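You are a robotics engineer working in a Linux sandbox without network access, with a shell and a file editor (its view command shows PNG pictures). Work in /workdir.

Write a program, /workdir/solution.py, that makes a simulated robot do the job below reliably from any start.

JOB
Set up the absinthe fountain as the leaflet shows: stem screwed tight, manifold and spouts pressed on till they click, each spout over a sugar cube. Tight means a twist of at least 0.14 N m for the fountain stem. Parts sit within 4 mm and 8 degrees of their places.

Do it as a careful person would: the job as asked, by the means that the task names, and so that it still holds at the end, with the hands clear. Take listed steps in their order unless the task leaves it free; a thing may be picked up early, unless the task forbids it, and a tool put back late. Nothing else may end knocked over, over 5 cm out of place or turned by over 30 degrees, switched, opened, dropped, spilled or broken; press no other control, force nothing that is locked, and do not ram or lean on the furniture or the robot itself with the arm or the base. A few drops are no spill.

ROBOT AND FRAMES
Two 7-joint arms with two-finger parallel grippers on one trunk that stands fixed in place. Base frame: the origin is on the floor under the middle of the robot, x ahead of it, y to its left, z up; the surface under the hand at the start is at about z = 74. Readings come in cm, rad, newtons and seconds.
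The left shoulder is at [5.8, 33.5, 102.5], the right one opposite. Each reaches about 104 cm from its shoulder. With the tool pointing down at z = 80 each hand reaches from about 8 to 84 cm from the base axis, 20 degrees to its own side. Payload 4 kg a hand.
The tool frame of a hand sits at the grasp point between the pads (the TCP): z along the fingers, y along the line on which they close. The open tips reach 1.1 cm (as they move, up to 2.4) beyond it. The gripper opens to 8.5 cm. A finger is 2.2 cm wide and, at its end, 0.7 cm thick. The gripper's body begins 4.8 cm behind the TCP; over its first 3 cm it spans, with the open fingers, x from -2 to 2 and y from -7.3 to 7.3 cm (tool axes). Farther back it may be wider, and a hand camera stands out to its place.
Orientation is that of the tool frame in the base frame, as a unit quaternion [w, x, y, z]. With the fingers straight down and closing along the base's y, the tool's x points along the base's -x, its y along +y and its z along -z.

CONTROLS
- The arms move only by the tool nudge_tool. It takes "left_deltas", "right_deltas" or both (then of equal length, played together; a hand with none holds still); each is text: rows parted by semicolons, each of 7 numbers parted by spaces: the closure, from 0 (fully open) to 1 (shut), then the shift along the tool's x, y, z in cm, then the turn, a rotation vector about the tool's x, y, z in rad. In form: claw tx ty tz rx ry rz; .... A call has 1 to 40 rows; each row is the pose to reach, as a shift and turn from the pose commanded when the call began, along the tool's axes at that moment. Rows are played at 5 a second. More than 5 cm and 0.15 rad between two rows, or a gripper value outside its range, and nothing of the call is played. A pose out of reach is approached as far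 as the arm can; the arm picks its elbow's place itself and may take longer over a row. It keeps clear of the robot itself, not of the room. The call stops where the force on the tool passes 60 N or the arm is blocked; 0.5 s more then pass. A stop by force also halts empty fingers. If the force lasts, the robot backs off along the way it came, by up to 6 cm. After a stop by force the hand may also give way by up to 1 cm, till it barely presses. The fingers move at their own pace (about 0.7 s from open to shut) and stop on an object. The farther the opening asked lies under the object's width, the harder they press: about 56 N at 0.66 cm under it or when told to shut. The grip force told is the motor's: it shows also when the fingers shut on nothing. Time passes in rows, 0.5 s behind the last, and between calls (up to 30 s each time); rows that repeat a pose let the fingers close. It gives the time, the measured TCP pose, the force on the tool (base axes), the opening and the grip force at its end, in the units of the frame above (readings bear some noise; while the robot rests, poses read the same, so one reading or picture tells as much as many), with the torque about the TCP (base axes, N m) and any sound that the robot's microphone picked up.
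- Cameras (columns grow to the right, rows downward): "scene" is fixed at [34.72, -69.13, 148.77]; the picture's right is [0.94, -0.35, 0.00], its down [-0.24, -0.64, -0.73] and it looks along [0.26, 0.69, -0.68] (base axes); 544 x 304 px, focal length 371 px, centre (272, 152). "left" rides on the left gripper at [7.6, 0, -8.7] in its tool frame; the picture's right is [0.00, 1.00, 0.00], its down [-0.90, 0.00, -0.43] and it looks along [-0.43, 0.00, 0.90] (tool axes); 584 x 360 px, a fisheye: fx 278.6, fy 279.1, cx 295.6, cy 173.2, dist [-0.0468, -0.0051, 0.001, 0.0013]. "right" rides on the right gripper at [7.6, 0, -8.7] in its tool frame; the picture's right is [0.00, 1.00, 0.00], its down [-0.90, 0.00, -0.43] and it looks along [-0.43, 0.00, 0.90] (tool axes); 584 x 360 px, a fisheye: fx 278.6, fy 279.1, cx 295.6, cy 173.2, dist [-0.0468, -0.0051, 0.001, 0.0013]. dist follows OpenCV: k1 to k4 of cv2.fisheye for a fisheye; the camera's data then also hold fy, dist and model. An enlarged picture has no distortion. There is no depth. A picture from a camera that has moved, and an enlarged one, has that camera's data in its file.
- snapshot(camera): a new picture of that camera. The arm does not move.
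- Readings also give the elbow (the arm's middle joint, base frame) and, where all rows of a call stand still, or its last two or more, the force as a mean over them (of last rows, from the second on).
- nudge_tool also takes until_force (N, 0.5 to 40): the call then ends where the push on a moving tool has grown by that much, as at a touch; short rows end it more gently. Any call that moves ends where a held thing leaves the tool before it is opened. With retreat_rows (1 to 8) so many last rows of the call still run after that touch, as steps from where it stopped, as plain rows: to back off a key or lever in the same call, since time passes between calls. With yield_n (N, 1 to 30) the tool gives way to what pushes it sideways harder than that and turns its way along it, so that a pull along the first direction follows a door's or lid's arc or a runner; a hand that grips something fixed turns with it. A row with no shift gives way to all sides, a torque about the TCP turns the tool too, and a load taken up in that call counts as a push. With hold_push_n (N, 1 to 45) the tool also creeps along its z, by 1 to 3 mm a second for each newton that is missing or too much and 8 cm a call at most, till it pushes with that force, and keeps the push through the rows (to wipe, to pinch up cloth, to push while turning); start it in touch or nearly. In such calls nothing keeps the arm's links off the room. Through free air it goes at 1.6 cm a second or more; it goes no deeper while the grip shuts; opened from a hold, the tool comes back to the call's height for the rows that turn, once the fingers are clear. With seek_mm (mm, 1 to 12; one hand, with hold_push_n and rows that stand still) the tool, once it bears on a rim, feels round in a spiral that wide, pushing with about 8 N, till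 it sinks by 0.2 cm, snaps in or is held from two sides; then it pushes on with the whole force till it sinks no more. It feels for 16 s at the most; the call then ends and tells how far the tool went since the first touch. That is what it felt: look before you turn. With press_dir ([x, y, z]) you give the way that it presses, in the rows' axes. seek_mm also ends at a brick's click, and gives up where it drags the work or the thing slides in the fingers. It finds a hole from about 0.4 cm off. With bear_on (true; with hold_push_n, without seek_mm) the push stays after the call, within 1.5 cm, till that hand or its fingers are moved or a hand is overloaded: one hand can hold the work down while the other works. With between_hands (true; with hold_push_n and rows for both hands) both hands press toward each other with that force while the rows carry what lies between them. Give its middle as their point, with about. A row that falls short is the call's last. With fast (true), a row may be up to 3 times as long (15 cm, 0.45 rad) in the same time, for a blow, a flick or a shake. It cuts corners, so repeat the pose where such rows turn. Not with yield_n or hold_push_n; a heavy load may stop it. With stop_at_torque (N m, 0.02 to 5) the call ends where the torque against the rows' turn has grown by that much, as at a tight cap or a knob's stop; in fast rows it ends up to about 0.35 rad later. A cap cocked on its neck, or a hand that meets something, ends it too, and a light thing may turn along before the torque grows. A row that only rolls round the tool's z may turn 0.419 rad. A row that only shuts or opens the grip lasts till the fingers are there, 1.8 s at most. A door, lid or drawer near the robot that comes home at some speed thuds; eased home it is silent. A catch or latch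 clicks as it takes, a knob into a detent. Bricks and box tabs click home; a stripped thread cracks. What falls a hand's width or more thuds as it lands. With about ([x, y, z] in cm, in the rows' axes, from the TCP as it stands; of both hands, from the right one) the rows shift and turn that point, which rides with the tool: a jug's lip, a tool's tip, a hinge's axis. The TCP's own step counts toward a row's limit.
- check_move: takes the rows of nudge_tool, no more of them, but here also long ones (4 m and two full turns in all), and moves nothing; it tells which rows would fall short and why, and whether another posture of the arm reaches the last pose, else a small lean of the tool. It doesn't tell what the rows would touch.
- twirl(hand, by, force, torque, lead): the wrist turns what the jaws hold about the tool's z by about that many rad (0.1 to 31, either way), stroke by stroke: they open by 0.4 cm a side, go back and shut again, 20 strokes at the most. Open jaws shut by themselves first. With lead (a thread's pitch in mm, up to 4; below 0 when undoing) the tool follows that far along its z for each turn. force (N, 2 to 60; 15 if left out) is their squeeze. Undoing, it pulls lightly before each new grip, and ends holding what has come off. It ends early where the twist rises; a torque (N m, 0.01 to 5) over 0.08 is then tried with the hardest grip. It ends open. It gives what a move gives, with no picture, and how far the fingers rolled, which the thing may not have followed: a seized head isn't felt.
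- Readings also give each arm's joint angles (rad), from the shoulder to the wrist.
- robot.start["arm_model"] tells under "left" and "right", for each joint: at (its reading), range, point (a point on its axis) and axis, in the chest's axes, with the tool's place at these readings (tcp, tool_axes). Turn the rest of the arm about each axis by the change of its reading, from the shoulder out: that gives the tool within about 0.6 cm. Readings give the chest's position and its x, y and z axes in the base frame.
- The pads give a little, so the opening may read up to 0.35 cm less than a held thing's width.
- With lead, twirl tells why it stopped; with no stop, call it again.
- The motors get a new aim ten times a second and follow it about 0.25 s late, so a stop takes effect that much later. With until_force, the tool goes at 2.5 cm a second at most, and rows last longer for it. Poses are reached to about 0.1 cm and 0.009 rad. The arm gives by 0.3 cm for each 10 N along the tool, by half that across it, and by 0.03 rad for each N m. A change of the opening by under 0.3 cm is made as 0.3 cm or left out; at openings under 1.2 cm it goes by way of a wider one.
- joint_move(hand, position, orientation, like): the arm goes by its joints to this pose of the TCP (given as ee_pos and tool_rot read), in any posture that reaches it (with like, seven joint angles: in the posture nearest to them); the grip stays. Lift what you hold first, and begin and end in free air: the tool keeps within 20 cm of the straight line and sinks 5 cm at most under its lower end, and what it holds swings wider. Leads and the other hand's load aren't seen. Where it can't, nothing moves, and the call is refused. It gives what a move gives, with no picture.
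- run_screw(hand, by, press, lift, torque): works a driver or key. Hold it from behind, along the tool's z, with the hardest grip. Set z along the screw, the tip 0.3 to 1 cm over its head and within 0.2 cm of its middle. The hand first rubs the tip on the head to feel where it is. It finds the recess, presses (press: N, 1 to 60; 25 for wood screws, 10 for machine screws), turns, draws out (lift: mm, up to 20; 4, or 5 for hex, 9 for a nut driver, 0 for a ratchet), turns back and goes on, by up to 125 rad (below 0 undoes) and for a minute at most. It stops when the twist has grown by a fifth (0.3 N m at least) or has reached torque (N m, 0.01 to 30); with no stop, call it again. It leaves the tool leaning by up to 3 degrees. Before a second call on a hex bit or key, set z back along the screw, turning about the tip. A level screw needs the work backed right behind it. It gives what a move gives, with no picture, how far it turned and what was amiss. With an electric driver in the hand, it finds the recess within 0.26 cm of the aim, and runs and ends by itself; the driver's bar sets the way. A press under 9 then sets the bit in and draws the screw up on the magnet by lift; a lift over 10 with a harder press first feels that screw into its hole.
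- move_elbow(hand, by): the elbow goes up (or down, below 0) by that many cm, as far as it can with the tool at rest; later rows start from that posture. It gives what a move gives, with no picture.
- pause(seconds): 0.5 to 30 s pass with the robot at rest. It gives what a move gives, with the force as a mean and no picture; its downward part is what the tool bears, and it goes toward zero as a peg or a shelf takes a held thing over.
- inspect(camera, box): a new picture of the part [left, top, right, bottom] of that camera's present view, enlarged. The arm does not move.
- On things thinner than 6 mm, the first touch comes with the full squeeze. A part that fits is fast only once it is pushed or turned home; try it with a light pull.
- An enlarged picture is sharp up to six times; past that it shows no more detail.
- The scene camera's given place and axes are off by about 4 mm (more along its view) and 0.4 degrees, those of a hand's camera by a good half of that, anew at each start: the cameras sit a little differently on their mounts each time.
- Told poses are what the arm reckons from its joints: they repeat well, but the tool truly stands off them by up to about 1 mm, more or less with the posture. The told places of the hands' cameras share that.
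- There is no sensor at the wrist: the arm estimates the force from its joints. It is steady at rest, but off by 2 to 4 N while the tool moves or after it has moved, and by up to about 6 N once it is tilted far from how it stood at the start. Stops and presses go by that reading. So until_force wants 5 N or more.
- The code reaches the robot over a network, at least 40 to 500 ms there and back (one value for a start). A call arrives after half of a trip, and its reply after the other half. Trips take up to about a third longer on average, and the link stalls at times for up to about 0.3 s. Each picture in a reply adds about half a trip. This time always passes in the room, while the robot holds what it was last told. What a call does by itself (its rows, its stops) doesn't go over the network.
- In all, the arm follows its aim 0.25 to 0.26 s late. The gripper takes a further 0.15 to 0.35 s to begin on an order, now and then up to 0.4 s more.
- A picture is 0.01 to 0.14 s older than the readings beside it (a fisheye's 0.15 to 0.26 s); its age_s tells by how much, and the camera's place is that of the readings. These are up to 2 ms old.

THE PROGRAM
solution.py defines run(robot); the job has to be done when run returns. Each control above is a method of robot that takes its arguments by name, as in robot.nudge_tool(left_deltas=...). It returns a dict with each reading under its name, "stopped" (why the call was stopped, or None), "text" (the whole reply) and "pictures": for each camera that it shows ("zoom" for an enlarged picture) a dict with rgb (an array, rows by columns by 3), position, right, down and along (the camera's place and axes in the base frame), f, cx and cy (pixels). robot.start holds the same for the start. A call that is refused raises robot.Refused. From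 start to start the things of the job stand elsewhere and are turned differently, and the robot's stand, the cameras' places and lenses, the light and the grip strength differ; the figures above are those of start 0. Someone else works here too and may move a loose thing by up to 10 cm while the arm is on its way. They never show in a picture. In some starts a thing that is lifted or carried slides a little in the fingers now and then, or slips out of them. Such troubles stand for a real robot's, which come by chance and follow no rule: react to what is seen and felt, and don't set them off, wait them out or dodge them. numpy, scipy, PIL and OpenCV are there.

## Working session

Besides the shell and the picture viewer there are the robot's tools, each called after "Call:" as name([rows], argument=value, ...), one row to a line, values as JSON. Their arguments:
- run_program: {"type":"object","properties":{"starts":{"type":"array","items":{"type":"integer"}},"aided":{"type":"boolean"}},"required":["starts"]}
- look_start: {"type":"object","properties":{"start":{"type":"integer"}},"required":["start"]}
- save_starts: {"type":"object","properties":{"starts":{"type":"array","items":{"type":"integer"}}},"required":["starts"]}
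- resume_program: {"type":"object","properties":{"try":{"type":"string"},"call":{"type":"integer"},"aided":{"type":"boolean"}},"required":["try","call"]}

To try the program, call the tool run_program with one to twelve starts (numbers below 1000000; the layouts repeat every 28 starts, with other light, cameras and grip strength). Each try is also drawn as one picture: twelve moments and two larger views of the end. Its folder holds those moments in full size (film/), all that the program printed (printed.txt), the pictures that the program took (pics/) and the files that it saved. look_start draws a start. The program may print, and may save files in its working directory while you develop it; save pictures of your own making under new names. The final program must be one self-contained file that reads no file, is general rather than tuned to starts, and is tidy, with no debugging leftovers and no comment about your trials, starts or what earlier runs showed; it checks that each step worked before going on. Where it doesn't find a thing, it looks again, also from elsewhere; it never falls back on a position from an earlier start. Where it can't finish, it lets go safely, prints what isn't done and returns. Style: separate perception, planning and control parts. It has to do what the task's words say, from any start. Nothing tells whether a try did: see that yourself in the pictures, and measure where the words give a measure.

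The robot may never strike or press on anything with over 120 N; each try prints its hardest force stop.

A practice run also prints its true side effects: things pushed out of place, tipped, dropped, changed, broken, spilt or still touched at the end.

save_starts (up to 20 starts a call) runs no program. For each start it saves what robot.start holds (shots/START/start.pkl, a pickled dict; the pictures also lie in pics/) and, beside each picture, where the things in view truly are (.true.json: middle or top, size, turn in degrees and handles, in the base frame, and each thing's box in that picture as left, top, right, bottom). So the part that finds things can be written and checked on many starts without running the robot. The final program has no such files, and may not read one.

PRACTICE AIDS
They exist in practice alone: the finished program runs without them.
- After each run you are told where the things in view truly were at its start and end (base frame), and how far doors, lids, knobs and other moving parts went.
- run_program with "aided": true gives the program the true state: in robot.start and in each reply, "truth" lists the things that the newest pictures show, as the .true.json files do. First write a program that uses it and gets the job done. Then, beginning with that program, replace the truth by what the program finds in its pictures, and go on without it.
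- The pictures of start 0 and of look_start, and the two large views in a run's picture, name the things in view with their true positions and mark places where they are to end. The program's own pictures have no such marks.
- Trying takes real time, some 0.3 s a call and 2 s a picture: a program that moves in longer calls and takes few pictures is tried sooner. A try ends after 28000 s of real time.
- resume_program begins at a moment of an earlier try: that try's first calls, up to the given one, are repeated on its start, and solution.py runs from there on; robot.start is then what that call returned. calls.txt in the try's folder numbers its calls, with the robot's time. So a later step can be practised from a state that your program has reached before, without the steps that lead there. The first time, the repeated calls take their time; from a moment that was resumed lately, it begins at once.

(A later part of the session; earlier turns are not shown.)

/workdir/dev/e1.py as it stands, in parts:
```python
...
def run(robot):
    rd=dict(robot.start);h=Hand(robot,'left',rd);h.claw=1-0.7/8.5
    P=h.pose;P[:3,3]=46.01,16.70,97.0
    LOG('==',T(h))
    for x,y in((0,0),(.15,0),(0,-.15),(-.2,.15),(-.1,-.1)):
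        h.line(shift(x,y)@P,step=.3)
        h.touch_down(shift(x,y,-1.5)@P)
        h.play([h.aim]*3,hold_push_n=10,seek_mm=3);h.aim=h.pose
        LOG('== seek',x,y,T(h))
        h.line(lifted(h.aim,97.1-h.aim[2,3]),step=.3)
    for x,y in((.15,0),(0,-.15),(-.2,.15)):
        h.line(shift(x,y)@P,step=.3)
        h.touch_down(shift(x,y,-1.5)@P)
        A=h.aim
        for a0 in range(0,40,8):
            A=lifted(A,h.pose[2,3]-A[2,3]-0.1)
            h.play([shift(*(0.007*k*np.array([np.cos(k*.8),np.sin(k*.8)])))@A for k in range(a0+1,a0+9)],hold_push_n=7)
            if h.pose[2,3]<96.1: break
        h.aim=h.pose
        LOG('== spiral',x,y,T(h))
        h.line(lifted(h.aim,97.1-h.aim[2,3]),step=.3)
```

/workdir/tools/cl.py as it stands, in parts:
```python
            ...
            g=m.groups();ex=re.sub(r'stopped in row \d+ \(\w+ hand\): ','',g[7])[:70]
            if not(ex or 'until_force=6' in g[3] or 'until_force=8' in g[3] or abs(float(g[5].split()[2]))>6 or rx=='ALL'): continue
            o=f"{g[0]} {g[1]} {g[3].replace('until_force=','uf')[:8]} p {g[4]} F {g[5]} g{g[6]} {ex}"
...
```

Call:
resume_program(try="024_start2", call=293, aided=true)

```text
start 2: the program ran to its end; ended at 866 s after 53 calls; force stops 0; side effects: fount seal is still touched; picture: runs/025_start2/film.png
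truly, at the start (base frame, cm): fountain base middle [46.9, 18.4, 75.5], turned 5.0 degrees; absinthe glass middle [43.0, 36.5, 78.4], turned -150.0 degrees; sugar grille middle [75.9, 23.2, 74.8], turned -31.0 degrees; sugar cube middle [73.0, -5.6, 76.8], turned -97.0 degrees; absinthe glass middle [60.9, 63.2, 78.4], turned 105.0 degrees; sugar grille middle [55.5, 38.5, 74.8], turned 51.0 degrees; sugar cube middle [73.0, -9.4, 76.8], turned -83.0 degrees; drip spout middle [78.9, 0.4, 74.7], turned -104.0 degrees; drip spout middle [39.4, -7.3, 74.7], turned 111.0 degrees; rubber seal middle [49.9, -17.9, 75.5], turned -144.0 degrees; water globe middle [69.1, -30.8, 79.5], turned 30.0 degrees; fountain lid middle [46.1, -30.8, 76.0], turned -6.0 degrees; fountain stem middle [70.4, 9.4, 75.6], turned 107.0 degrees; manifold middle [57.3, -2.5, 76.5], turned -30.0 degrees; spout block middle [71.8, -7.5, 75.0], turned -90.0 degrees
truly, at the end (base frame, cm): fountain base middle [46.6, 18.5, 75.5], turned 3.0 degrees; absinthe glass middle [43.0, 36.5, 78.4], turned -150.0 degrees; sugar grille middle [75.9, 23.2, 74.8], turned -31.0 degrees; sugar cube middle [73.0, -5.6, 76.8], turned -97.0 degrees; absinthe glass middle [60.9, 63.2, 78.4], turned 105.0 degrees; sugar grille middle [55.5, 38.5, 74.8], turned 51.0 degrees; sugar cube middle [73.0, -9.4, 76.8], turned -83.0 degrees; drip spout middle [40.2, 18.0, 90.0], turned -175.0 degrees; drip spout middle [53.1, 18.9, 90.0], turned 4.0 degrees; rubber seal middle [47.0, 18.9, 93.6], turned -126.0 degrees; water globe middle [69.1, -30.8, 79.5], turned 30.0 degrees; fountain lid middle [46.1, -30.8, 76.0], turned -6.0 degrees; fountain stem middle [46.6, 18.5, 82.0], turned 110.0 degrees; manifold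 middle [46.6, 18.5, 89.3], turned 4.0 degrees; spout block middle [71.8, -7.5, 75.0], turned -90.0 degrees
```

```bash
cd /workdir; grep -v -E "nudge  p=" runs/025_start2/log.txt | sed 's/stopped in row [0-9]* (left hand)://; s/until_force/uf/; s/hold_push_n/hp/' | cut -c1-330
```

```text
== [(' base', [46.8, 18.3, 75.5], 0, [74.0, 77.0]), (' seal', [46.8, 18.3, 94.1], 0, [92.6, 95.6])]
#3 745.6 l nudge uf=6 p=46.09 16.69 96.17 F=2.6 0.2 -0.6 g=1.09/24.4  UNTIL
#4 762.8 l nudge hp=10 seek_mm=3 p=46.08 16.69 95.48 F=0.5 -2.4 7.4 g=1.09/24.7 the left tool went since the first touch: [-0.01, 0.0, -0.66]
== seek 0 0 [(' base', [46.8, 18.3, 75.5], 0, [74.0, 77.0]), (' seal', [46.9, 18.4, 92.4], 2, [90.8, 94.0])]
#8 767.3 l nudge uf=6 p=45.98 17.03 96.60 F=0.5 1.2 2.1 g=1.09/24.1  UNTIL
#9 773.3 l nudge hp=10 seek_mm=3 p=45.77 17.14 95.92 F=1.9 1.0 0.2 g=1.09/24.0 the left tool went since the first touch: [-0.21, 0.1, -0.65] |  it sank and bears again, or is held from two sides; the commanded pose is now the measured one
== seek 0.15 0 [(' base', [46.7, 18.7, 75.5], 0, [74.0, 77.0]), (' seal', [46.6, 18.8, 92.7], 1, [91.2, 94.3])]
#13 778.6 l nudge uf=6 p=46.04 16.55 96.55 F=0.2 0.5 0.2 g=1.09/24.3  UNTIL
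#14 795.7 l nudge hp=10 seek_mm=3 p=46.28 16.21 96.53 F=2.9 3.9 6.5 g=1.09/24.8 the left tool went since the first touch: [0.24, -0.32, -0.02]
== seek 0 -0.15 [(' base', [46.6, 18.5, 75.5], 0, [74.0, 77.0]), (' seal', [47.2, 17.9, 93.4], 1, [91.8, 94.9])]
#18 799.5 l nudge uf=6 p=45.61 16.64 96.52 F=0.3 1.4 0.8 g=1.09/24.5  UNTIL
#19 809.3 l nudge hp=10 seek_mm=3 p=45.81 16.99 95.91 F=2.2 0.0 -1.7 g=1.04/22.6 the left tool went since the first touch: [0.23, 0.35, -0.61] |  it sank and bears again, or is held from two sides; the commanded pose is now the measured one
== seek -0.2 0.15 [(' base', [46.6, 18.4, 75.5], 0, [74.0, 77.0]), (' seal', [46.7, 18.5, 92.7], 1, [91.2, 94.3])]
#23 813.7 l nudge uf=6 p=45.95 16.64 96.52 F=1.6 1.5 1.7 g=1.09/24.8  UNTIL
#24 820.7 l nudge hp=10 seek_mm=3 p=45.77 16.41 96.54 F=2.4 0.8 -1.0 g=1.09/24.8 the left tool went since the first touch: [-0.2, -0.2, 0.02] |  it sank and bears again, or is held from two sides; the commanded pose is now the measured one
== seek -0.1 -0.1 [(' base', [46.6, 18.5, 75.5], 0, [74.0, 77.0]), (' seal', [46.6, 18.1, 93.5], 4, [91.7, 95.2])]
#28 825.0 l nudge uf=6 p=46.14 16.73 96.49 F=-0.5 0.3 0.4 g=1.09/24.5  UNTIL
#29 827.1 l nudge hp=7 p=46.17 16.72 96.49 F=-3.5 0.9 7.7 g=1.09/24.9 
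#30 829.3 l nudge hp=7 p=46.21 16.72 96.48 F=-2.7 0.4 6.4 g=1.09/24.6 
#31 831.4 l nudge hp=7 p=46.22 16.73 96.48 F=-2.3 -0.1 6.2 g=1.09/24.7 
#32 833.6 l nudge hp=7 p=46.24 16.73 96.48 F=-3.3 -0.4 7.7 g=1.09/24.4 
#33 835.8 l nudge hp=7 p=46.25 16.74 96.48 F=-1.6 0.7 8.0 g=1.09/24.5 
== spiral 0.15 0 [(' base', [46.6, 18.5, 75.5], 0, [74.0, 77.0]), (' seal', [47.1, 18.4, 93.4], 2, [91.7, 95.0])]
#37 839.5 l nudge uf=6 p=46.16 16.68 96.48 F=2.2 0.3 1.6 g=1.09/24.4  UNTIL
#38 841.6 l nudge hp=7 p=46.19 16.67 96.48 F=-0.2 0.5 6.7 g=1.09/23.9 
#39 843.8 l nudge hp=7 p=46.20 16.66 96.48 F=-0.9 0.7 8.2 g=1.09/24.3 
#40 845.9 l nudge hp=7 p=46.23 16.68 96.49 F=-0.9 0.3 6.9 g=1.09/24.3 
#41 848.1 l nudge hp=7 p=46.26 16.68 96.49 F=-2.7 0.6 7.2 g=1.09/23.7 
#42 850.2 l nudge hp=7 p=46.27 16.70 96.49 F=-1.0 -2.5 7.9 g=1.09/24.9 
== spiral 0 -0.15 [(' base', [46.6, 18.5, 75.5], 0, [74.0, 77.0]), (' seal', [47.1, 18.3, 93.4], 3, [91.7, 95.0])]
#46 854.1 l nudge uf=6 p=45.98 17.03 96.43 F=1.0 0.5 0.4 g=1.09/24.3  UNTIL
#47 856.3 l nudge hp=7 p=45.99 16.98 96.38 F=0.0 0.5 7.4 g=1.09/24.0 
#48 858.4 l nudge hp=7 p=46.00 16.96 96.40 F=-1.2 0.3 7.4 g=1.09/24.1 
#49 860.6 l nudge hp=7 p=46.00 16.97 96.39 F=-0.4 0.0 8.2 g=1.09/23.7 
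#50 862.8 l nudge hp=7 p=46.03 16.98 96.40 F=-1.8 -0.4 6.3 g=1.09/24.3 
#51 864.9 l nudge hp=7 p=46.00 16.97 96.38 F=-1.4 -1.7 7.1 g=1.09/25.5 
== spiral -0.2 0.15 [(' base', [46.6, 18.5, 75.5], 0, [74.0, 77.0]), (' seal', [46.9, 18.7, 93.3], 4, [91.6, 95.0])]
```

```bash
cd /workdir && ls && wc -l src/*.py
```

```text
dev
pics
runs
shots
solution.py
src
start0
tmp
tools
   94 src/00_head.py
  259 src/10_shapes.py
  320 src/20_see.py
  164 src/30_plan.py
  231 src/35_grasps.py
  178 src/40_control.py
  165 src/45_place.py
  340 src/50_job.py
 1751 total
```

```bash
cd /workdir && cat src/00_head.py src/10_shapes.py src/20_see.py
```

```text
"""Sets up the absinthe fountain in the order of its leaflet.

The file has five parts: the shapes of the things, perception (edge models
fitted to the hand cameras' pictures), planning (kinematics, clearance, grasps),
control (the hands) and the job itself.  Lengths are in cm, angles in rad,
forces in N; a pose is a 4 x 4 matrix in the robot's base frame.
"""
import contextlib
import copy
import itertools
from collections import Counter
from dataclasses import dataclass
from functools import cached_property

import cv2
import numpy as np
from scipy import ndimage, optimize
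from scipy.spatial import cKDTree
from scipy.spatial.transform import Rotation

TABLE = 74.0


class Trouble(Exception):
    """A step did not go as it should; the message says how."""


class Refusal(Trouble):
    """The robot would not begin a move."""


class Lost(Trouble):
    """A thing is not where it was thought to be; it is marked to be looked for."""

    def __init__(self, thing, message):
        super().__init__(message)
        thing.missed = True


# ----------------------------------------------------------------- geometry

def shift(x=0.0, y=0.0, z=0.0):
    pose = np.eye(4)
    pose[:3, 3] = x, y, z
    return pose


def turn(x=0.0, y=0.0, z=0.0):
    """The pose of a rotation vector."""
    pose = np.eye(4)
    pose[:3, :3] = cv2.Rodrigues(np.array([x, y, z], float))[0]
    return pose


def inverse(pose):
    return np.linalg.inv(pose)


def apply(pose, points):
    return np.asarray(points, float) @ pose[:3, :3].T + pose[:3, 3]


def lifted(pose, height):
    return shift(z=height) @ pose


def rotation_vector(pose):
    return Rotation.from_matrix(pose[:3, :3]).as_rotvec()


def yaw_of(pose):
    return np.arctan2(pose[1, 0], pose[0, 0])


def tilt_of(pose):
    return np.arccos(np.clip(pose[2, 2], -1, 1))


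def distance(a, b):
    return np.linalg.norm(a[:3, 3] - b[:3, 3])


def unit(vectors):
    return vectors / (np.linalg.norm(vectors, axis=-1, keepdims=True) + 1e-12)


def around(count):
    return np.arange(count) * 2 * np.pi / count


UP = np.array([0.0, 0.0, 1.0])
DOWN = turn(y=np.pi)


# ------------------------------------------------------------------- shapes

def spread_along(corners, spacing):
    """Points along a polyline, with its direction at each."""
    points, directions = [], []
    for a, b in zip(corners[:-1], corners[1:]):
        count = max(1, round(np.linalg.norm(b - a) / spacing))
        points.append(a + np.outer((np.arange(count) + 0.5) / count, b - a))
        directions.append(np.tile(unit(b - a), (count, 1)))
    return np.vstack(points), np.vstack(directions)


def circle(radius, z, spacing):
    """Points on a level circle, with their outward directions."""
    angles = around(max(8, round(2 * np.pi * radius / spacing)))
    outward = np.c_[np.cos(angles), np.sin(angles), 0 * angles]
    return radius * outward + [0, 0, z], outward


def within(polygon, x, y):
    inside = np.zeros(x.shape, bool)
    for (x0, y0), (x1, y1) in zip(polygon, np.roll(polygon, -1, axis=0)):
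        if y0 != y1:
            inside ^= ((y0 > y) != (y1 > y)) & (x < x0 + (y - y0) * (x1 - x0) / (y1 - y0))
    return inside


class Lathe:
    """A solid of revolution; its profile (r, z) runs up the outside and down the inside."""

    def __init__(self, profile, colour, frame=np.eye(4)):
        self.profile, self.colour, self.frame = np.array(profile, float), colour, frame

    def contains(self, points):
        return within(self.profile, np.hypot(points[..., 0], points[..., 1]), points[..., 2])

    def skin(self, spacing):
        """Points of the surface and their normals."""
        rings = []
        for (r, z), (dr, dz) in zip(*spread_along(self.profile, spacing)):
            points, outward = circle(r, z, spacing)
            rings.append((points, dz * outward - [0, 0, dr]))
        return [np.vstack(column) for column in zip(*rings)]

    def edges(self, eye, spacing):
        """Creases and outline as seen from `eye`: points, tangents and normals."""
        found = []
        sides = unit(np.diff(self.profile, axis=0))
        for (r, z), before, after in zip(self.profile[1:], sides, sides[1:]):
            if before @ after < 0.8:
                points, outward = circle(r, z, spacing)
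                dr, dz = unit(before + after)
                found.append((points, np.cross(UP, outward), dz * outward - [0, 0, dr]))
        places, sides = spread_along(self.profile, spacing)
        (r, z), (dr, dz) = places.T, sides.T
        cosine = (r + dr * (eye[2] - z) / np.maximum(dz, 1e-6)) / (np.hypot(*eye[:2]) + 1e-6)
        grazed = (np.abs(cosine) < 1) & (dz > 0.2)
        for sign in (-1, 1):
            angle = np.arctan2(eye[1], eye[0]) + sign * np.arccos(np.clip(cosine, -1, 1))
            outward = np.c_[np.cos(angle), np.sin(angle), 0 * angle]
            points = r[:, None] * outward + np.outer(z, UP)
            normals = dz[:, None] * outward - np.outer(dr, UP)
            found.append((points[grazed], unit(np.cross(normals, eye - points))[grazed], normals[grazed]))
        return [np.vstack(column) for column in zip(*found)]


class Prism:
    """An upright prism; its outline (x, y) runs anticlockwise."""

    def __init__(self, outline, bottom, top, colour, frame=np.eye(4)):
        self.outline, self.bottom, self.top = np.array(outline, float), bottom, top
        self.colour, self.frame = colour, frame
        self.loop = np.c_[np.vstack([self.outline, self.outline[:1]]), np.zeros(len(outline) + 1)]

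    def contains(self, points):
        x, y, z = np.moveaxis(points, -1, 0)
        return within(self.outline, x, y) & (z > self.bottom) & (z < self.top)

    def skin(self, spacing):
        low, high = self.outline.min(axis=0), self.outline.max(axis=0)
        x, y = np.meshgrid(*[spread_along(np.array([[a], [b]]), spacing)[0] for a, b in zip(low, high)])
        face = np.c_[x.ravel(), y.ravel(), 0 * x.ravel()][within(self.outline, x, y).ravel()]
        found = [(face + z * UP, 0 * face + side * UP) for z, side in ((self.bottom, -1), (self.top, 1))]
        wall, along = spread_along(self.loop, spacing)
        for z in spread_along(np.array([[self.bottom], [self.top]]), spacing)[0]:
            found.append((wall + z * UP, np.cross(along, UP)))
        return [np.vstack(column) for column in zip(*found)]

    def edges(self, eye, spacing):
        wall, along = spread_along(self.loop, spacing)
        found = [(wall + z * UP, along, unit(np.cross(along, UP) + side * UP))
                 for z, side in ((self.bottom, -1), (self.top, 1))]
        sides = unit(np.diff(self.loop, axis=0))
        for corner, before, after in zip(self.loop, np.roll(sides, 1, axis=0), sides):
            if before @ after < 0.5:
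                points, up = spread_along(corner + np.outer([self.bottom, self.top], UP), spacing)
                found.append((points, up, np.cross(unit(before + after), up)))
        return [np.vstack(column) for column in zip(*found)]


def rod(radius, bottom, top, colour, frame=np.eye(4), bevel=0.04):
    return Lathe([(0, bottom + bevel), (radius - bevel, bottom + bevel), (radius, bottom + 3 * bevel),
                  (radius, top - 3 * bevel), (radius - bevel, top - bevel), (0, top - bevel)], colour, frame)


def pipe(start, end, radius, colour):
    way = np.subtract(end, start)
    slant = np.arctan2(way[0], way[2])
    return Lathe([(radius, 0), (radius, np.linalg.norm(way))], colour, shift(*start) @ turn(y=slant))


def rectangle(length, width, corner=0.0):
    if not corner:
        return np.array([(1, -1), (1, 1), (-1, 1), (-1, -1)]) * [length / 2, width / 2]
    return [(x + corner * np.cos(angle), y + corner * np.sin(angle))
            for k, (x, y) in enumerate(rectangle(length - 2 * corner, width - 2 * corner))
            for angle in (k - 1 + np.linspace(0, 1, 6)) * np.pi / 2]


class Kind:
    """The shape that things of one kind share.

    `rests` are the poses in which such a thing stays put at the origin of a level
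    surface, the usual one first; `period` is the turn about its own z after
    which it looks the same (0 for a round thing); `marks` are circles (r, z)
    that show on it besides its edges.
    """

    def __init__(self, name, solids, rests=(np.eye(4),), period=0.0, marks=()):
        self.name, self.solids, self.rests, self.period, self.marks = name, solids, rests, period, marks
        self.surface = np.vstack([apply(solid.frame, solid.skin(0.6)[0]) for solid in solids])
        low, high = self.surface.min(axis=0), self.surface.max(axis=0)
        self.middle = (low + high) / 2
        self.radius = np.linalg.norm(self.surface - self.middle, axis=1).max()
        self.spacing = 0.08 + 0.03 * self.radius
        self.least_score = 0.42 if solids[0].colour == 'grey' else 0.33

    def seen(self, points, normals, eye):
        """Which of these points of its own the shape does not hide from `eye`."""
        reach = np.r_[0, np.geomspace(0.08, min(2 * self.radius, 12), 36)]
        rays = (points + 0.05 * normals)[:, None] + unit(eye - points)[:, None] * reach[:, None]
        hidden = np.zeros(len(points), bool)
        for solid in self.solids:
            if solid.colour != 'clear':
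                hidden |= solid.contains(apply(inverse(solid.frame), rays)).any(axis=1)
        return ~hidden

    def edges(self, pose, eye):
        """The edges that show from `eye`: points, tangents and weights, in the base frame."""
        eye = apply(inverse(pose), eye)
        found = []
        for solid in self.solids:
            points, tangents, normals = solid.edges(apply(inverse(solid.frame), eye), self.spacing)
            axes = solid.frame[:3, :3].T
            weights = np.full(len(points), 0.25 if solid.colour == 'clear' else 1.0)
            if solid.colour == 'grey':
                # Metal that does not face upward mirrors the table and hardly shows against it.
                weights = np.interp(normals @ axes @ pose[2, :3], [-0.3, 0.4], [0.25, 1.0])
            found.append(np.c_[apply(solid.frame, points), tangents @ axes, normals @ axes, weights])
        for radius, z in self.marks:
            points, outward = circle(radius, z, self.spacing)
            found.append(np.c_[points, np.cross(UP, outward), 0 * points + UP, np.ones(len(points))])
        found = np.vstack(found)
        found = found[self.seen(found[:, :3], found[:, 6:9], eye)]
        return apply(pose, found[:, :3]), found[:, 3:6] @ pose[:3, :3].T, found[:, 9]

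    def patches(self, pose, eye):
        """Points of the faces that show from `eye`, by their colour."""
        eye, found = apply(inverse(pose), eye), {}
        for solid in self.solids:
            if solid.colour != 'clear':
                points, normals = solid.skin(2.5 * self.spacing)
                points, normals = apply(solid.frame, points), normals @ solid.frame[:3, :3].T
                facing = np.sum(normals * unit(eye - points), axis=1) > 0.55
                if solid.colour == 'grey':
                    facing &= normals @ pose[2, :3] > 0.7
                points = points[facing][self.seen(points[facing], normals[facing], eye)]
                found.setdefault(solid.colour, []).append(apply(pose, points))
        return {colour: np.vstack(points) for colour, points in found.items()}


def lying(height, middle, slope=0.0):
    """The rest of a round thing on its side: the point `middle` of its axis is at `height`."""
    return shift(z=height) @ turn(y=np.pi / 2 + slope) @ shift(z=-middle)


RING_OFFSET, SOCKET_OFFSET, SOCKET_TOP, VALVE_OFFSET, BLOCK_TOP = 9.7, 3.4, 2.62, 3.62, 2.0

BASE = Kind('base', [
    Prism(rectangle(27.7, 9.4, 3.5), 0, 1.2, 'grey'),
    Lathe([(2.88, 1.2), (2.88, 1.5), (1.9, 1.8), (0, 1.8)], 'grey'),
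    rod(0.44, 1.8, 2.65, 'gold'),
    *[Lathe([(3.06, 1.2), (3.06, 1.88), (2.7, 1.88), (2.7, 1.2)], 'grey', shift(x=side * RING_OFFSET))
      for side in (-1, 1)]], period=np.pi)
STEM = Kind('stem', [
    Lathe([(0, 0), (1.8, 0), (1.8, 1.4), (1.1, 2.2), (0.9, 3.0), (1.3, 4.2), (1.3, 6.5), (0.85, 7.5),
           (0.8, 9.8), (1.38, 10.7), (1.38, 11.2), (0, 11.2)], 'grey'),
    rod(0.6, 11.2, 12.4, 'gold')], rests=[lying(1.58, 6.2, 0.042), np.eye(4)])
GLASS = Kind('glass', [
    Lathe([(0, 0), (2.6, 0), (2.6, 0.25), (0.8, 0.4), (0.7, 1.4), (1.4, 2.2), (1.65, 3.2), (1.2, 4.0),
           (2.0, 5.2), (2.54, 6.9), (2.8, 8.4), (2.8, 8.8)], 'clear')],
    rests=[np.eye(4), lying(2.7, 4.4, -0.023)],
    marks=[(2.81, 8.8), (2.6, 8.8), (2.76, 8.38), (2.2, 5.84), (2.56, 6.9), (1.28, 4.12)])
GRILLE = Kind('grille', [
    Lathe([(0, 0), (2.45, 0), (2.45, 0.7), (2.86, 0.7), (2.86, 1.7), (2.74, 1.7), (2.7, 1.04), (2.26, 0.86),
           (0, 0.76)], 'grey')], rests=[np.eye(4), shift(z=1.7) @ DOWN], marks=[(2.26, 0.88)])
CUBE = Kind('cube', [Prism(rectangle(1.58, 1.58), 0.05, 1.55, 'white')], period=np.pi / 2)
MANIFOLD = Kind('manifold', [
    Lathe([(0, 0), (1.15, 0), (1.15, 2.1), (2.39, 2.1), (2.39, 5.0), (2.05, 5.0), (2.0, 2.7), (0, 2.7)], 'grey'),
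    *[Lathe([(0, 0.4), (0.83, 0.4), (0.83, SOCKET_TOP), (0.48, SOCKET_TOP), (0.48, 1.0), (0, 1.0)], 'grey',
            shift(x=side * SOCKET_OFFSET)) for side in (-1, 1)]], period=np.pi)
SPOUT = Kind('spout', [
    rod(0.4, -1.45, 0, 'gold'), rod(0.7, 0, 1.35, 'gold'), rod(0.75, -0.08, 1.45, 'gold', shift(x=VALVE_OFFSET)),
    Prism(rectangle(1.6, 0.2), 1.5, 2.45, 'gold', shift(x=VALVE_OFFSET)),
    *[pipe(a, b, 0.35, 'gold') for a, b in itertools.pairwise(
        [(0.7, 0, 0.65), (5.55, 0, 0.65), (6.0, 0, 0.53), (6.33, 0, 0.2), (6.44, 0, -0.25), (6.44, 0, -1.1)])]],
    rests=[shift(z=0.75) @ turn(x=side * np.pi / 2) @ shift(-3.125, 0, -0.475) for side in (1, -1)],
    period=2 * np.pi)
SEAL = Kind('seal', [
    Lathe([(1.6, 0), (2.0, 0), (2.0, 2.5), (2.4, 2.5), (2.4, 3.0), (1.65, 3.0), (1.56, 2.72), (1.6, 0)], 'red')],
    rests=[np.eye(4), lying(2.2, 1.5, -0.197), shift(z=3.0) @ DOWN])
GLOBE = Kind('globe', [
    Lathe([(0, 0), (1.4, 0), (1.4, 2.1), (3.0, 2.6), (4.2, 3.8), (4.7, 5.5), (4.4, 7.4), (3.5, 8.9),
           (2.8, 9.45), (2.8, 11.0)], 'clear')],
    marks=[(2.82, 11.0), (2.56, 11.0), (2.5, 9.64)])
LID = Kind('lid', [
    Lathe([(0, 0), (2.4, 0), (2.4, 0.8), (2.9, 0.8), (2.9, 1.1), (1.8, 1.7), (0.45, 2.1), (0.45, 2.8),
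           (0.9, 2.8), (0.9, 3.7), (0.5, 4.0), (0, 4.1)], 'grey')])
BLOCK = Kind('block', [
    Prism(rectangle(15, 4.4), 0, BLOCK_TOP, 'wood', shift(y=1.2)),
    *[Prism(rectangle(1.6, 2.4), 0, 1.6, 'wood', shift(side * 5.8, -2.2)) for side in (-1, 1)]],
    period=2 * np.pi)
LEAFLET = Kind('leaflet', [
    Prism(rectangle(42, 29.7), -0.3, 0, 'white', shift(y=-9.65) @ turn(x=1.1) @ shift(y=14.85))], period=2 * np.pi)


@dataclass(eq=False)
class Thing:
    """One thing in the room; it is `fitted` as part of the fountain and `missed` if not seen where it should be."""
    kind: Kind
    pose: np.ndarray
    fitted: bool = False
    missed: bool = False

    @property
    def middle(self):
        return apply(self.pose, self.kind.middle)
< truncated lines 342-392 >
...e >= cv2.remap(size, columns + side * np.cos(angle), rows + side * np.sin(angle), cv2.INTER_LINEAR)
    noise = np.median(size[valid]) + 0.01 if valid.any() else 1.0
    strength = np.maximum(size - 1.8 * noise, 0)
    strength *= ridge / (strength + 2.0 * noise) / np.maximum(np.abs(np.cos(angle)), np.abs(np.sin(angle)))
    return -np.dstack([strength * np.cos(2 * angle), strength * np.sin(2 * angle)])


def widen(edges, blur):
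    """Edges blurred so that a single one keeps its strength."""
    return cv2.GaussianBlur(edges, (0, 0), blur) * np.float32(blur * np.sqrt(2 * np.pi))


class Lens:
    """A camera's projection at the place where it stands."""

    def __init__(self, picture, pose):
        self.pose = pose
        self.focal = np.array([picture['f'], picture.get('fy', picture['f'])])
        self.centre = np.array([picture['cx'], picture['cy']])
        self.distortion = picture['dist'] if picture.get('model') == 'fisheye' else None
        self.size = np.array(picture['rgb'].shape[1::-1])

    @property
    def eye(self):
        return self.pose[:3, 3]

    def project(self, points):
        local = (np.asarray(points) - self.eye) @ self.pose[:3, :3]
        if self.distortion is None:
            return self.centre + self.focal * local[..., :2] / np.maximum(local[..., 2:], 1e-3)
        aside = np.linalg.norm(local[..., :2], axis=-1, keepdims=True) + 1e-9
        angle = np.arctan2(aside, local[..., 2:]).clip(max=1.4)
        bent = angle * np.polyval([*self.distortion[::-1], 1], angle ** 2)
        return self.centre + self.focal * local[..., :2] * bent / aside


def told_pose(picture):
    pose = np.eye(4)
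    pose[:3] = np.c_[picture['right'], picture['down'], picture['along'], picture['position']]
    return pose


class View(Lens):
    """A picture of a hand's camera, without what lies behind `covers`, the corners of convex bodies."""

    def __init__(self, picture, tool, mount_error, covers):
        super().__init__(picture, tool @ mount_error @ inverse(tool) @ told_pose(picture))
        self.rgb, self.tool = np.asarray(picture['rgb']), tool
        valid = np.zeros(self.rgb.shape[:2], np.uint8)
        valid[3:-3, 3:-3] = 1
        if self.distortion is not None:
            cv2.circle(valid, self.centre.astype(int).tolist(), int(self.focal[0] * 0.97) + 100, 0, 200)
        for points in covers:
            if np.all((points - self.eye) @ self.pose[:3, 2] > 0.5):
                cv2.fillConvexPoly(valid, cv2.convexHull(self.project(points).clip(-9999, 9999).astype(np.int32)), 0)
        self.valid = valid > 0

    @cached_property
    def edges(self):
        return edge_map(self.rgb, self.valid, 1.2 if self.distortion is None else 0.8)

    @cached_property
    def colours(self):
        return dict(zip(COLOURS, colour_maps(self.rgb)))

    def index(self, pixels):
        """Where these pixels lie in a flattened picture; those outside go to its rim."""
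        pixels = (pixels + 0.5).clip(0, self.size - 1).astype(np.int32)
        return pixels[..., 1] * self.size[0] + pixels[..., 0]

    def shows(self, points):
        return self.valid.ravel()[self.index(self.project(points))]


def nudged(pose, pivot, change):
    """A pose shifted along and turned about the axes of the frame `pivot`."""
    return pivot @ shift(*change[:3]) @ turn(*change[3:]) @ inverse(pivot) @ pose


def match(kind, pose, view, pivot, changes):
    """How well a view shows the shape at each of some small changes of a pose, and on how much of it."""
    def pixels(points):
        local = apply(inverse(pivot), points)
        motions = [0 * local + axis for axis in np.eye(3)] + [np.cross(axis, local) for axis in np.eye(3)]
        here = view.project(points)
        rates = np.array([view.project(points + 1e-3 * motion @ pivot[:3, :3].T) - here for motion in motions]) * 1e3
        return here.astype(np.float32) + np.tensordot(changes.astype(np.float32), rates.astype(np.float32), 1)

    points, tangents, weights = kind.edges(pose, view.eye)
    shown = view.shows(points)
    if shown.sum() < 10:
        return np.zeros(len(changes)), 0.0
    share = weights[shown].sum() / weights.sum()
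    points, tangents, weights = points[shown], tangents[shown], weights[shown]
    along = unit(view.project(points + 0.01 * tangents) - view.project(points))
    places = pixels(points)
    scatter = np.sqrt(np.mean(np.sum((places - places.mean(axis=0)) * along[:, ::-1] * [1, -1], axis=2) ** 2))
    found = widen(view.edges, float(np.clip(0.45 * scatter, 1.2, 12))).reshape(-1, 2)[view.index(places)]
    agreement = found[..., 0] * (along[:, 0] ** 2 - along[:, 1] ** 2) + found[..., 1] * 2 * along.prod(axis=1)
    scores = agreement.clip(0, 1) @ weights / weights.sum()
    tints = []
    for colour, points in kind.patches(pose, view.eye).items():
        points = points[view.shows(points)]
        if len(points):
            tints.append(view.colours[colour].ravel()[view.index(pixels(points))].mean(axis=1))
    if tints:
        scores = (1 - COLOUR_SHARE) * scores + COLOUR_SHARE * np.mean(tints, axis=0)
    return scores, share


def judge(kind, pose, views, pivot=np.eye(4), changes=np.zeros((1, 6))):
    scores, shares = zip(*[match(kind, pose, view, pivot, changes) for view in views])
    return np.array(shares) @ np.array(scores) / max(sum(shares), 0.3)


def fit(kind, pose, views, doubt, pivot=None):
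    """The pose near `pose` that the views support best, and its score from 0 to 1.

    `doubt` gives the standard deviations of the shifts along and the turns about the
    axes of `pivot` (upright axes through the thing's middle if left out).  Samples are
    drawn round the best ones so far, on edges that get sharper as they close in.
    """
    pivot = shift(*apply(pose, kind.middle)) if pivot is None else pivot
    doubt = np.array(doubt, float)
    free = np.flatnonzero(doubt)
    random = np.random.default_rng(0)
    mean, covariance = np.zeros(len(free)), np.eye(len(free))
    for _ in range(5 + len(free)):
        samples = random.multivariate_normal(mean, covariance, 120 * len(free))
        change, changes = np.zeros(6), np.zeros((len(samples), 6))
        change[free], changes[:, free] = mean * doubt[free], (samples - mean) * doubt[free]
        scores = judge(kind, nudged(pose, pivot, change), views, pivot, changes) - 0.003 * np.sum(samples ** 2, axis=1)
        best = samples[np.argsort(-scores)[:len(samples) // 12]]
        mean, covariance = best.mean(axis=0), 1.3 * np.atleast_2d(np.cov(best.T)) + 0.1 * covariance
    change[free] = mean * doubt[free]
    pose = nudged(pose, pivot, change)
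    return pose, float(judge(kind, pose, views)[0])


def fit_sparingly(kind, pose, views, usual, unusual, pivot):
    """The fit within the usual doubt, unless the one within the unusual doubt is clearly better."""
    plain, plain_score = fit(kind, pose, views, usual, pivot)
    odd, odd_score = fit(kind, pose, views, unusual, pivot)
    return (odd, odd_score) if odd_score > plain_score + 0.03 else (plain, plain_score)


def resting_doubt(thing, slack):
    """How a thing that rests on a level surface may have moved, by about `slack` at its rim."""
    has_heading = thing.kind.period or abs(thing.pose[2, 2]) < 0.9
    return [slack, slack, 0, 0, 0, min(0.25, slack / thing.kind.radius) if has_heading else 0]


def estimate_mount_error(views, thing):
    """How a hand's camera sits off its told place, from several views of one upright round thing."""
    kind, top = thing.kind, UP * thing.kind.surface[:, 2].max()
    sightings = []
    for view in views:
        pose, score = fit(kind, thing.pose, [view], resting_doubt(thing, 0.4))
        if score > kind.least_score:
            sightings.append((view, apply(fit(kind, pose, [view], [0.1, 0.1, 0.25, 0, 0, 0])[0], top)))
    if len(sightings) < 5:
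        raise Lost(thing, f'there are too few good views of the {kind.name}')

    def error(values):
        return CAMERA_MOUNT @ shift(*values[:3]) @ turn(*values[3:6]) @ inverse(CAMERA_MOUNT)

    def misfit(values):
        terms = [values[:3] / 0.22, values[3:6] / 0.004]
        for view, seen in sightings:
            off = apply(view.tool @ error(values) @ inverse(view.tool), seen) - [*values[6:], TABLE + top[2]]
            ray = unit(seen - view.eye)
            terms.append((off - 0.85 * ray * (off @ ray)) / 0.03)
        return np.concatenate(terms)

    found = optimize.least_squares(misfit, np.r_[np.zeros(6), thing.pose[:2, 3]],
                                   x_scale=[1, 1, 1, 0.02, 0.02, 0.02, 1, 1])
    if np.sqrt(np.mean(found.fun[6:] ** 2)) > 2.5:
        raise Lost(thing, f'the views of the {kind.name} do not agree')
    return error(found.x)


class Overview:
    """Several views laid over each other on level planes, to search a part of the table."""

    CELL, MARGIN, DIRECTIONS = 0.2, 120, 12

    def __init__(self, views, low, high):
        self.views, self.low = views, np.array(low, float)
        self.shape = np.round((np.array(high) - low) / self.CELL).astype(int)
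        self.sheets = [self.rectify(view) for view in views]
        self.planes = {}

    def rectify(self, view):
        """A view's weighted edges and colours on the table round the point under the camera."""
        height = view.eye[2] - TABLE
        half = int(1.25 * height / self.CELL)
        y, x = np.meshgrid(*[np.arange(-half, half + 1) * self.CELL] * 2)
        pixels = view.project(view.eye + np.dstack([x, y, 0 * x - height])).astype(np.float32)
        valid = cv2.remap(view.valid.astype(np.uint8), pixels, None, cv2.INTER_NEAREST) > 0
        rgb = cv2.remap(view.rgb, pixels, None, cv2.INTER_LINEAR)
        weight = valid * np.maximum((height ** 2 / (height ** 2 + x * x + y * y)) ** 3 - 0.058, 0)
        sheet = np.dstack([widen(edge_map(rgb, valid, 0.7), 1.1), *colour_maps(rgb), np.ones(x.shape)])
        return (sheet * weight[..., None]).astype(np.float32)

    def plane(self, level):
        """Edges by direction, and colours, at `level` half-centimetres over the table (0 to 100)."""
        if level not in self.planes:
            total = 0
            for view, sheet in zip(self.views, self.sheets):
                scale = 1 - level / 2 / (view.eye[2] - TABLE)
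                x, y = (view.eye[:2] - self.low) / self.CELL + self.MARGIN - scale * (len(sheet) // 2)
                total = total + cv2.warpAffine(sheet, np.array([[scale, 0, y], [0, scale, x]]),
                                               (self.shape + 2 * self.MARGIN)[::-1].tolist())
            cosine, sine, *colours = np.moveaxis(total[..., :-1] / (total[..., -1:] + 0.02), -1, 0)
            layers = [cosine * np.float32(np.cos(angle)) + sine * np.float32(np.sin(angle))
                      for angle in around(self.DIRECTIONS)]
            self.planes[level] = [(100 * layer.clip(0, 1)).astype(np.uint8) for layer in layers + colours]
        return self.planes[level]

    def probes(self, kind, rest):
        """Points of a resting shape as seen from above, with tangent, colour (-1 at an edge) and weight."""
        pose, eye = lifted(rest, TABLE), np.array([0.1, 0, 500])
        points, tangents, weights = kind.edges(pose, eye)
        patches = {colour: spots for colour, spots in kind.patches(pose, eye).items() if len(spots)}
        groups = [(points, tangents, -1, weights, 1 - COLOUR_SHARE * bool(patches), 130)]
        groups += [(spots, 0 * spots, COLOURS.index(colour), np.ones(len(spots)), COLOUR_SHARE / len(patches), 40)
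                   for colour, spots in patches.items()]
        rows = []
        for points, tangents, colour, weights, share, most in groups:
            usable = np.flatnonzero((points[:, 2] < TABLE + 12) & (np.abs(tangents[:, 2]) < 0.95))
            pick = np.random.default_rng(0).permutation(usable)[:most]
            rows.append(np.c_[points[pick], tangents[pick], np.full(len(pick), colour),
                              share * weights[pick] / weights[pick].sum()])
        return np.vstack(rows)

    def candidates(self, kind, rest):
        """Likely places for a shape at rest, the best first."""
        period = kind.period if abs(rest[2, 2]) > 0.99 else 2 * np.pi
        yaws = np.arange(0, period + 1e-6, np.clip(0.5 / kind.radius, 0.05, 0.2))
        probes = self.probes(kind, rest)
        best, best_yaw = np.zeros(self.shape, np.float32), np.zeros(self.shape)
        for yaw in yaws:
            score = np.zeros(self.shape, np.float32)
            cells = np.round(apply(turn(z=yaw), probes[:, :3])[:, :2] / self.CELL).astype(int) + self.MARGIN
            for (i, j), (_, _, z, dx, dy, _, colour, weight) in zip(cells, probes):
                direction = round((np.pi / 2 - np.arctan2(dy, dx) - yaw) * self.DIRECTIONS / np.pi) % self.DIRECTIONS
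                layer = self.plane(round(2 * (z - TABLE)))[direction if colour < 0 else self.DIRECTIONS + int(colour)]
                score += np.float32(weight / 100) * layer[i:i + self.shape[0], j:j + self.shape[1]]
            best_yaw[score > best] = yaw
            best = np.maximum(best, score)
        peaks = np.argwhere((best == ndimage.maximum_filter(best, 13)) & (best > 0.1))
        return [Thing(kind, shift(*(self.low + cell * self.CELL), TABLE) @ turn(z=best_yaw[tuple(cell)]) @ rest)
                for cell in sorted(peaks, key=lambda cell: -best[tuple(cell)])[:60]]

    def refine(self, thing):
        """Fits a thing to the three views that show it best, and returns its score."""
        points = thing.surface()[::7]
        views = sorted(self.views, key=lambda view: -view.shows(points).mean() ** 2 / np.linalg.norm(view.eye - thing.middle))
        fits = [fit(thing.kind, thing.pose, [view], resting_doubt(thing, 0.25)) for view in views[:3]]
        thing.pose = max(fits, key=lambda found: found[1])[0]
        return np.mean([score for _, score in fits])

    def identify(self, kind, count, known):
        """Up to `count` things of a kind, at places that the `known` things leave free."""
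        def free(thing, others):
            return not any(other.covers(thing.middle) or thing.covers(other.middle) for other in others)

        rests = [(rest, known) for rest in kind.rests]
        for block in [thing for thing in known if thing.kind is BLOCK and kind is CUBE]:
            rests.insert(0, (shift(z=BLOCK_TOP), [thing for thing in known if thing is not block]))
        scored = []
        for rank, (rest, others) in enumerate(rests):
            options = (thing for thing in self.candidates(kind, rest)
                       if free(thing, others) and (others is known or block.covers(thing.middle)))
            scored += [(self.refine(thing) - 0.1 * bool(rank), thing) for thing in itertools.islice(options, count + 2)]
        found = []
        for score, thing in sorted(scored, key=lambda entry: -entry[0]):
            if score > 0.3 and free(thing, found):
                found.append(thing)
        return found[:count]
```

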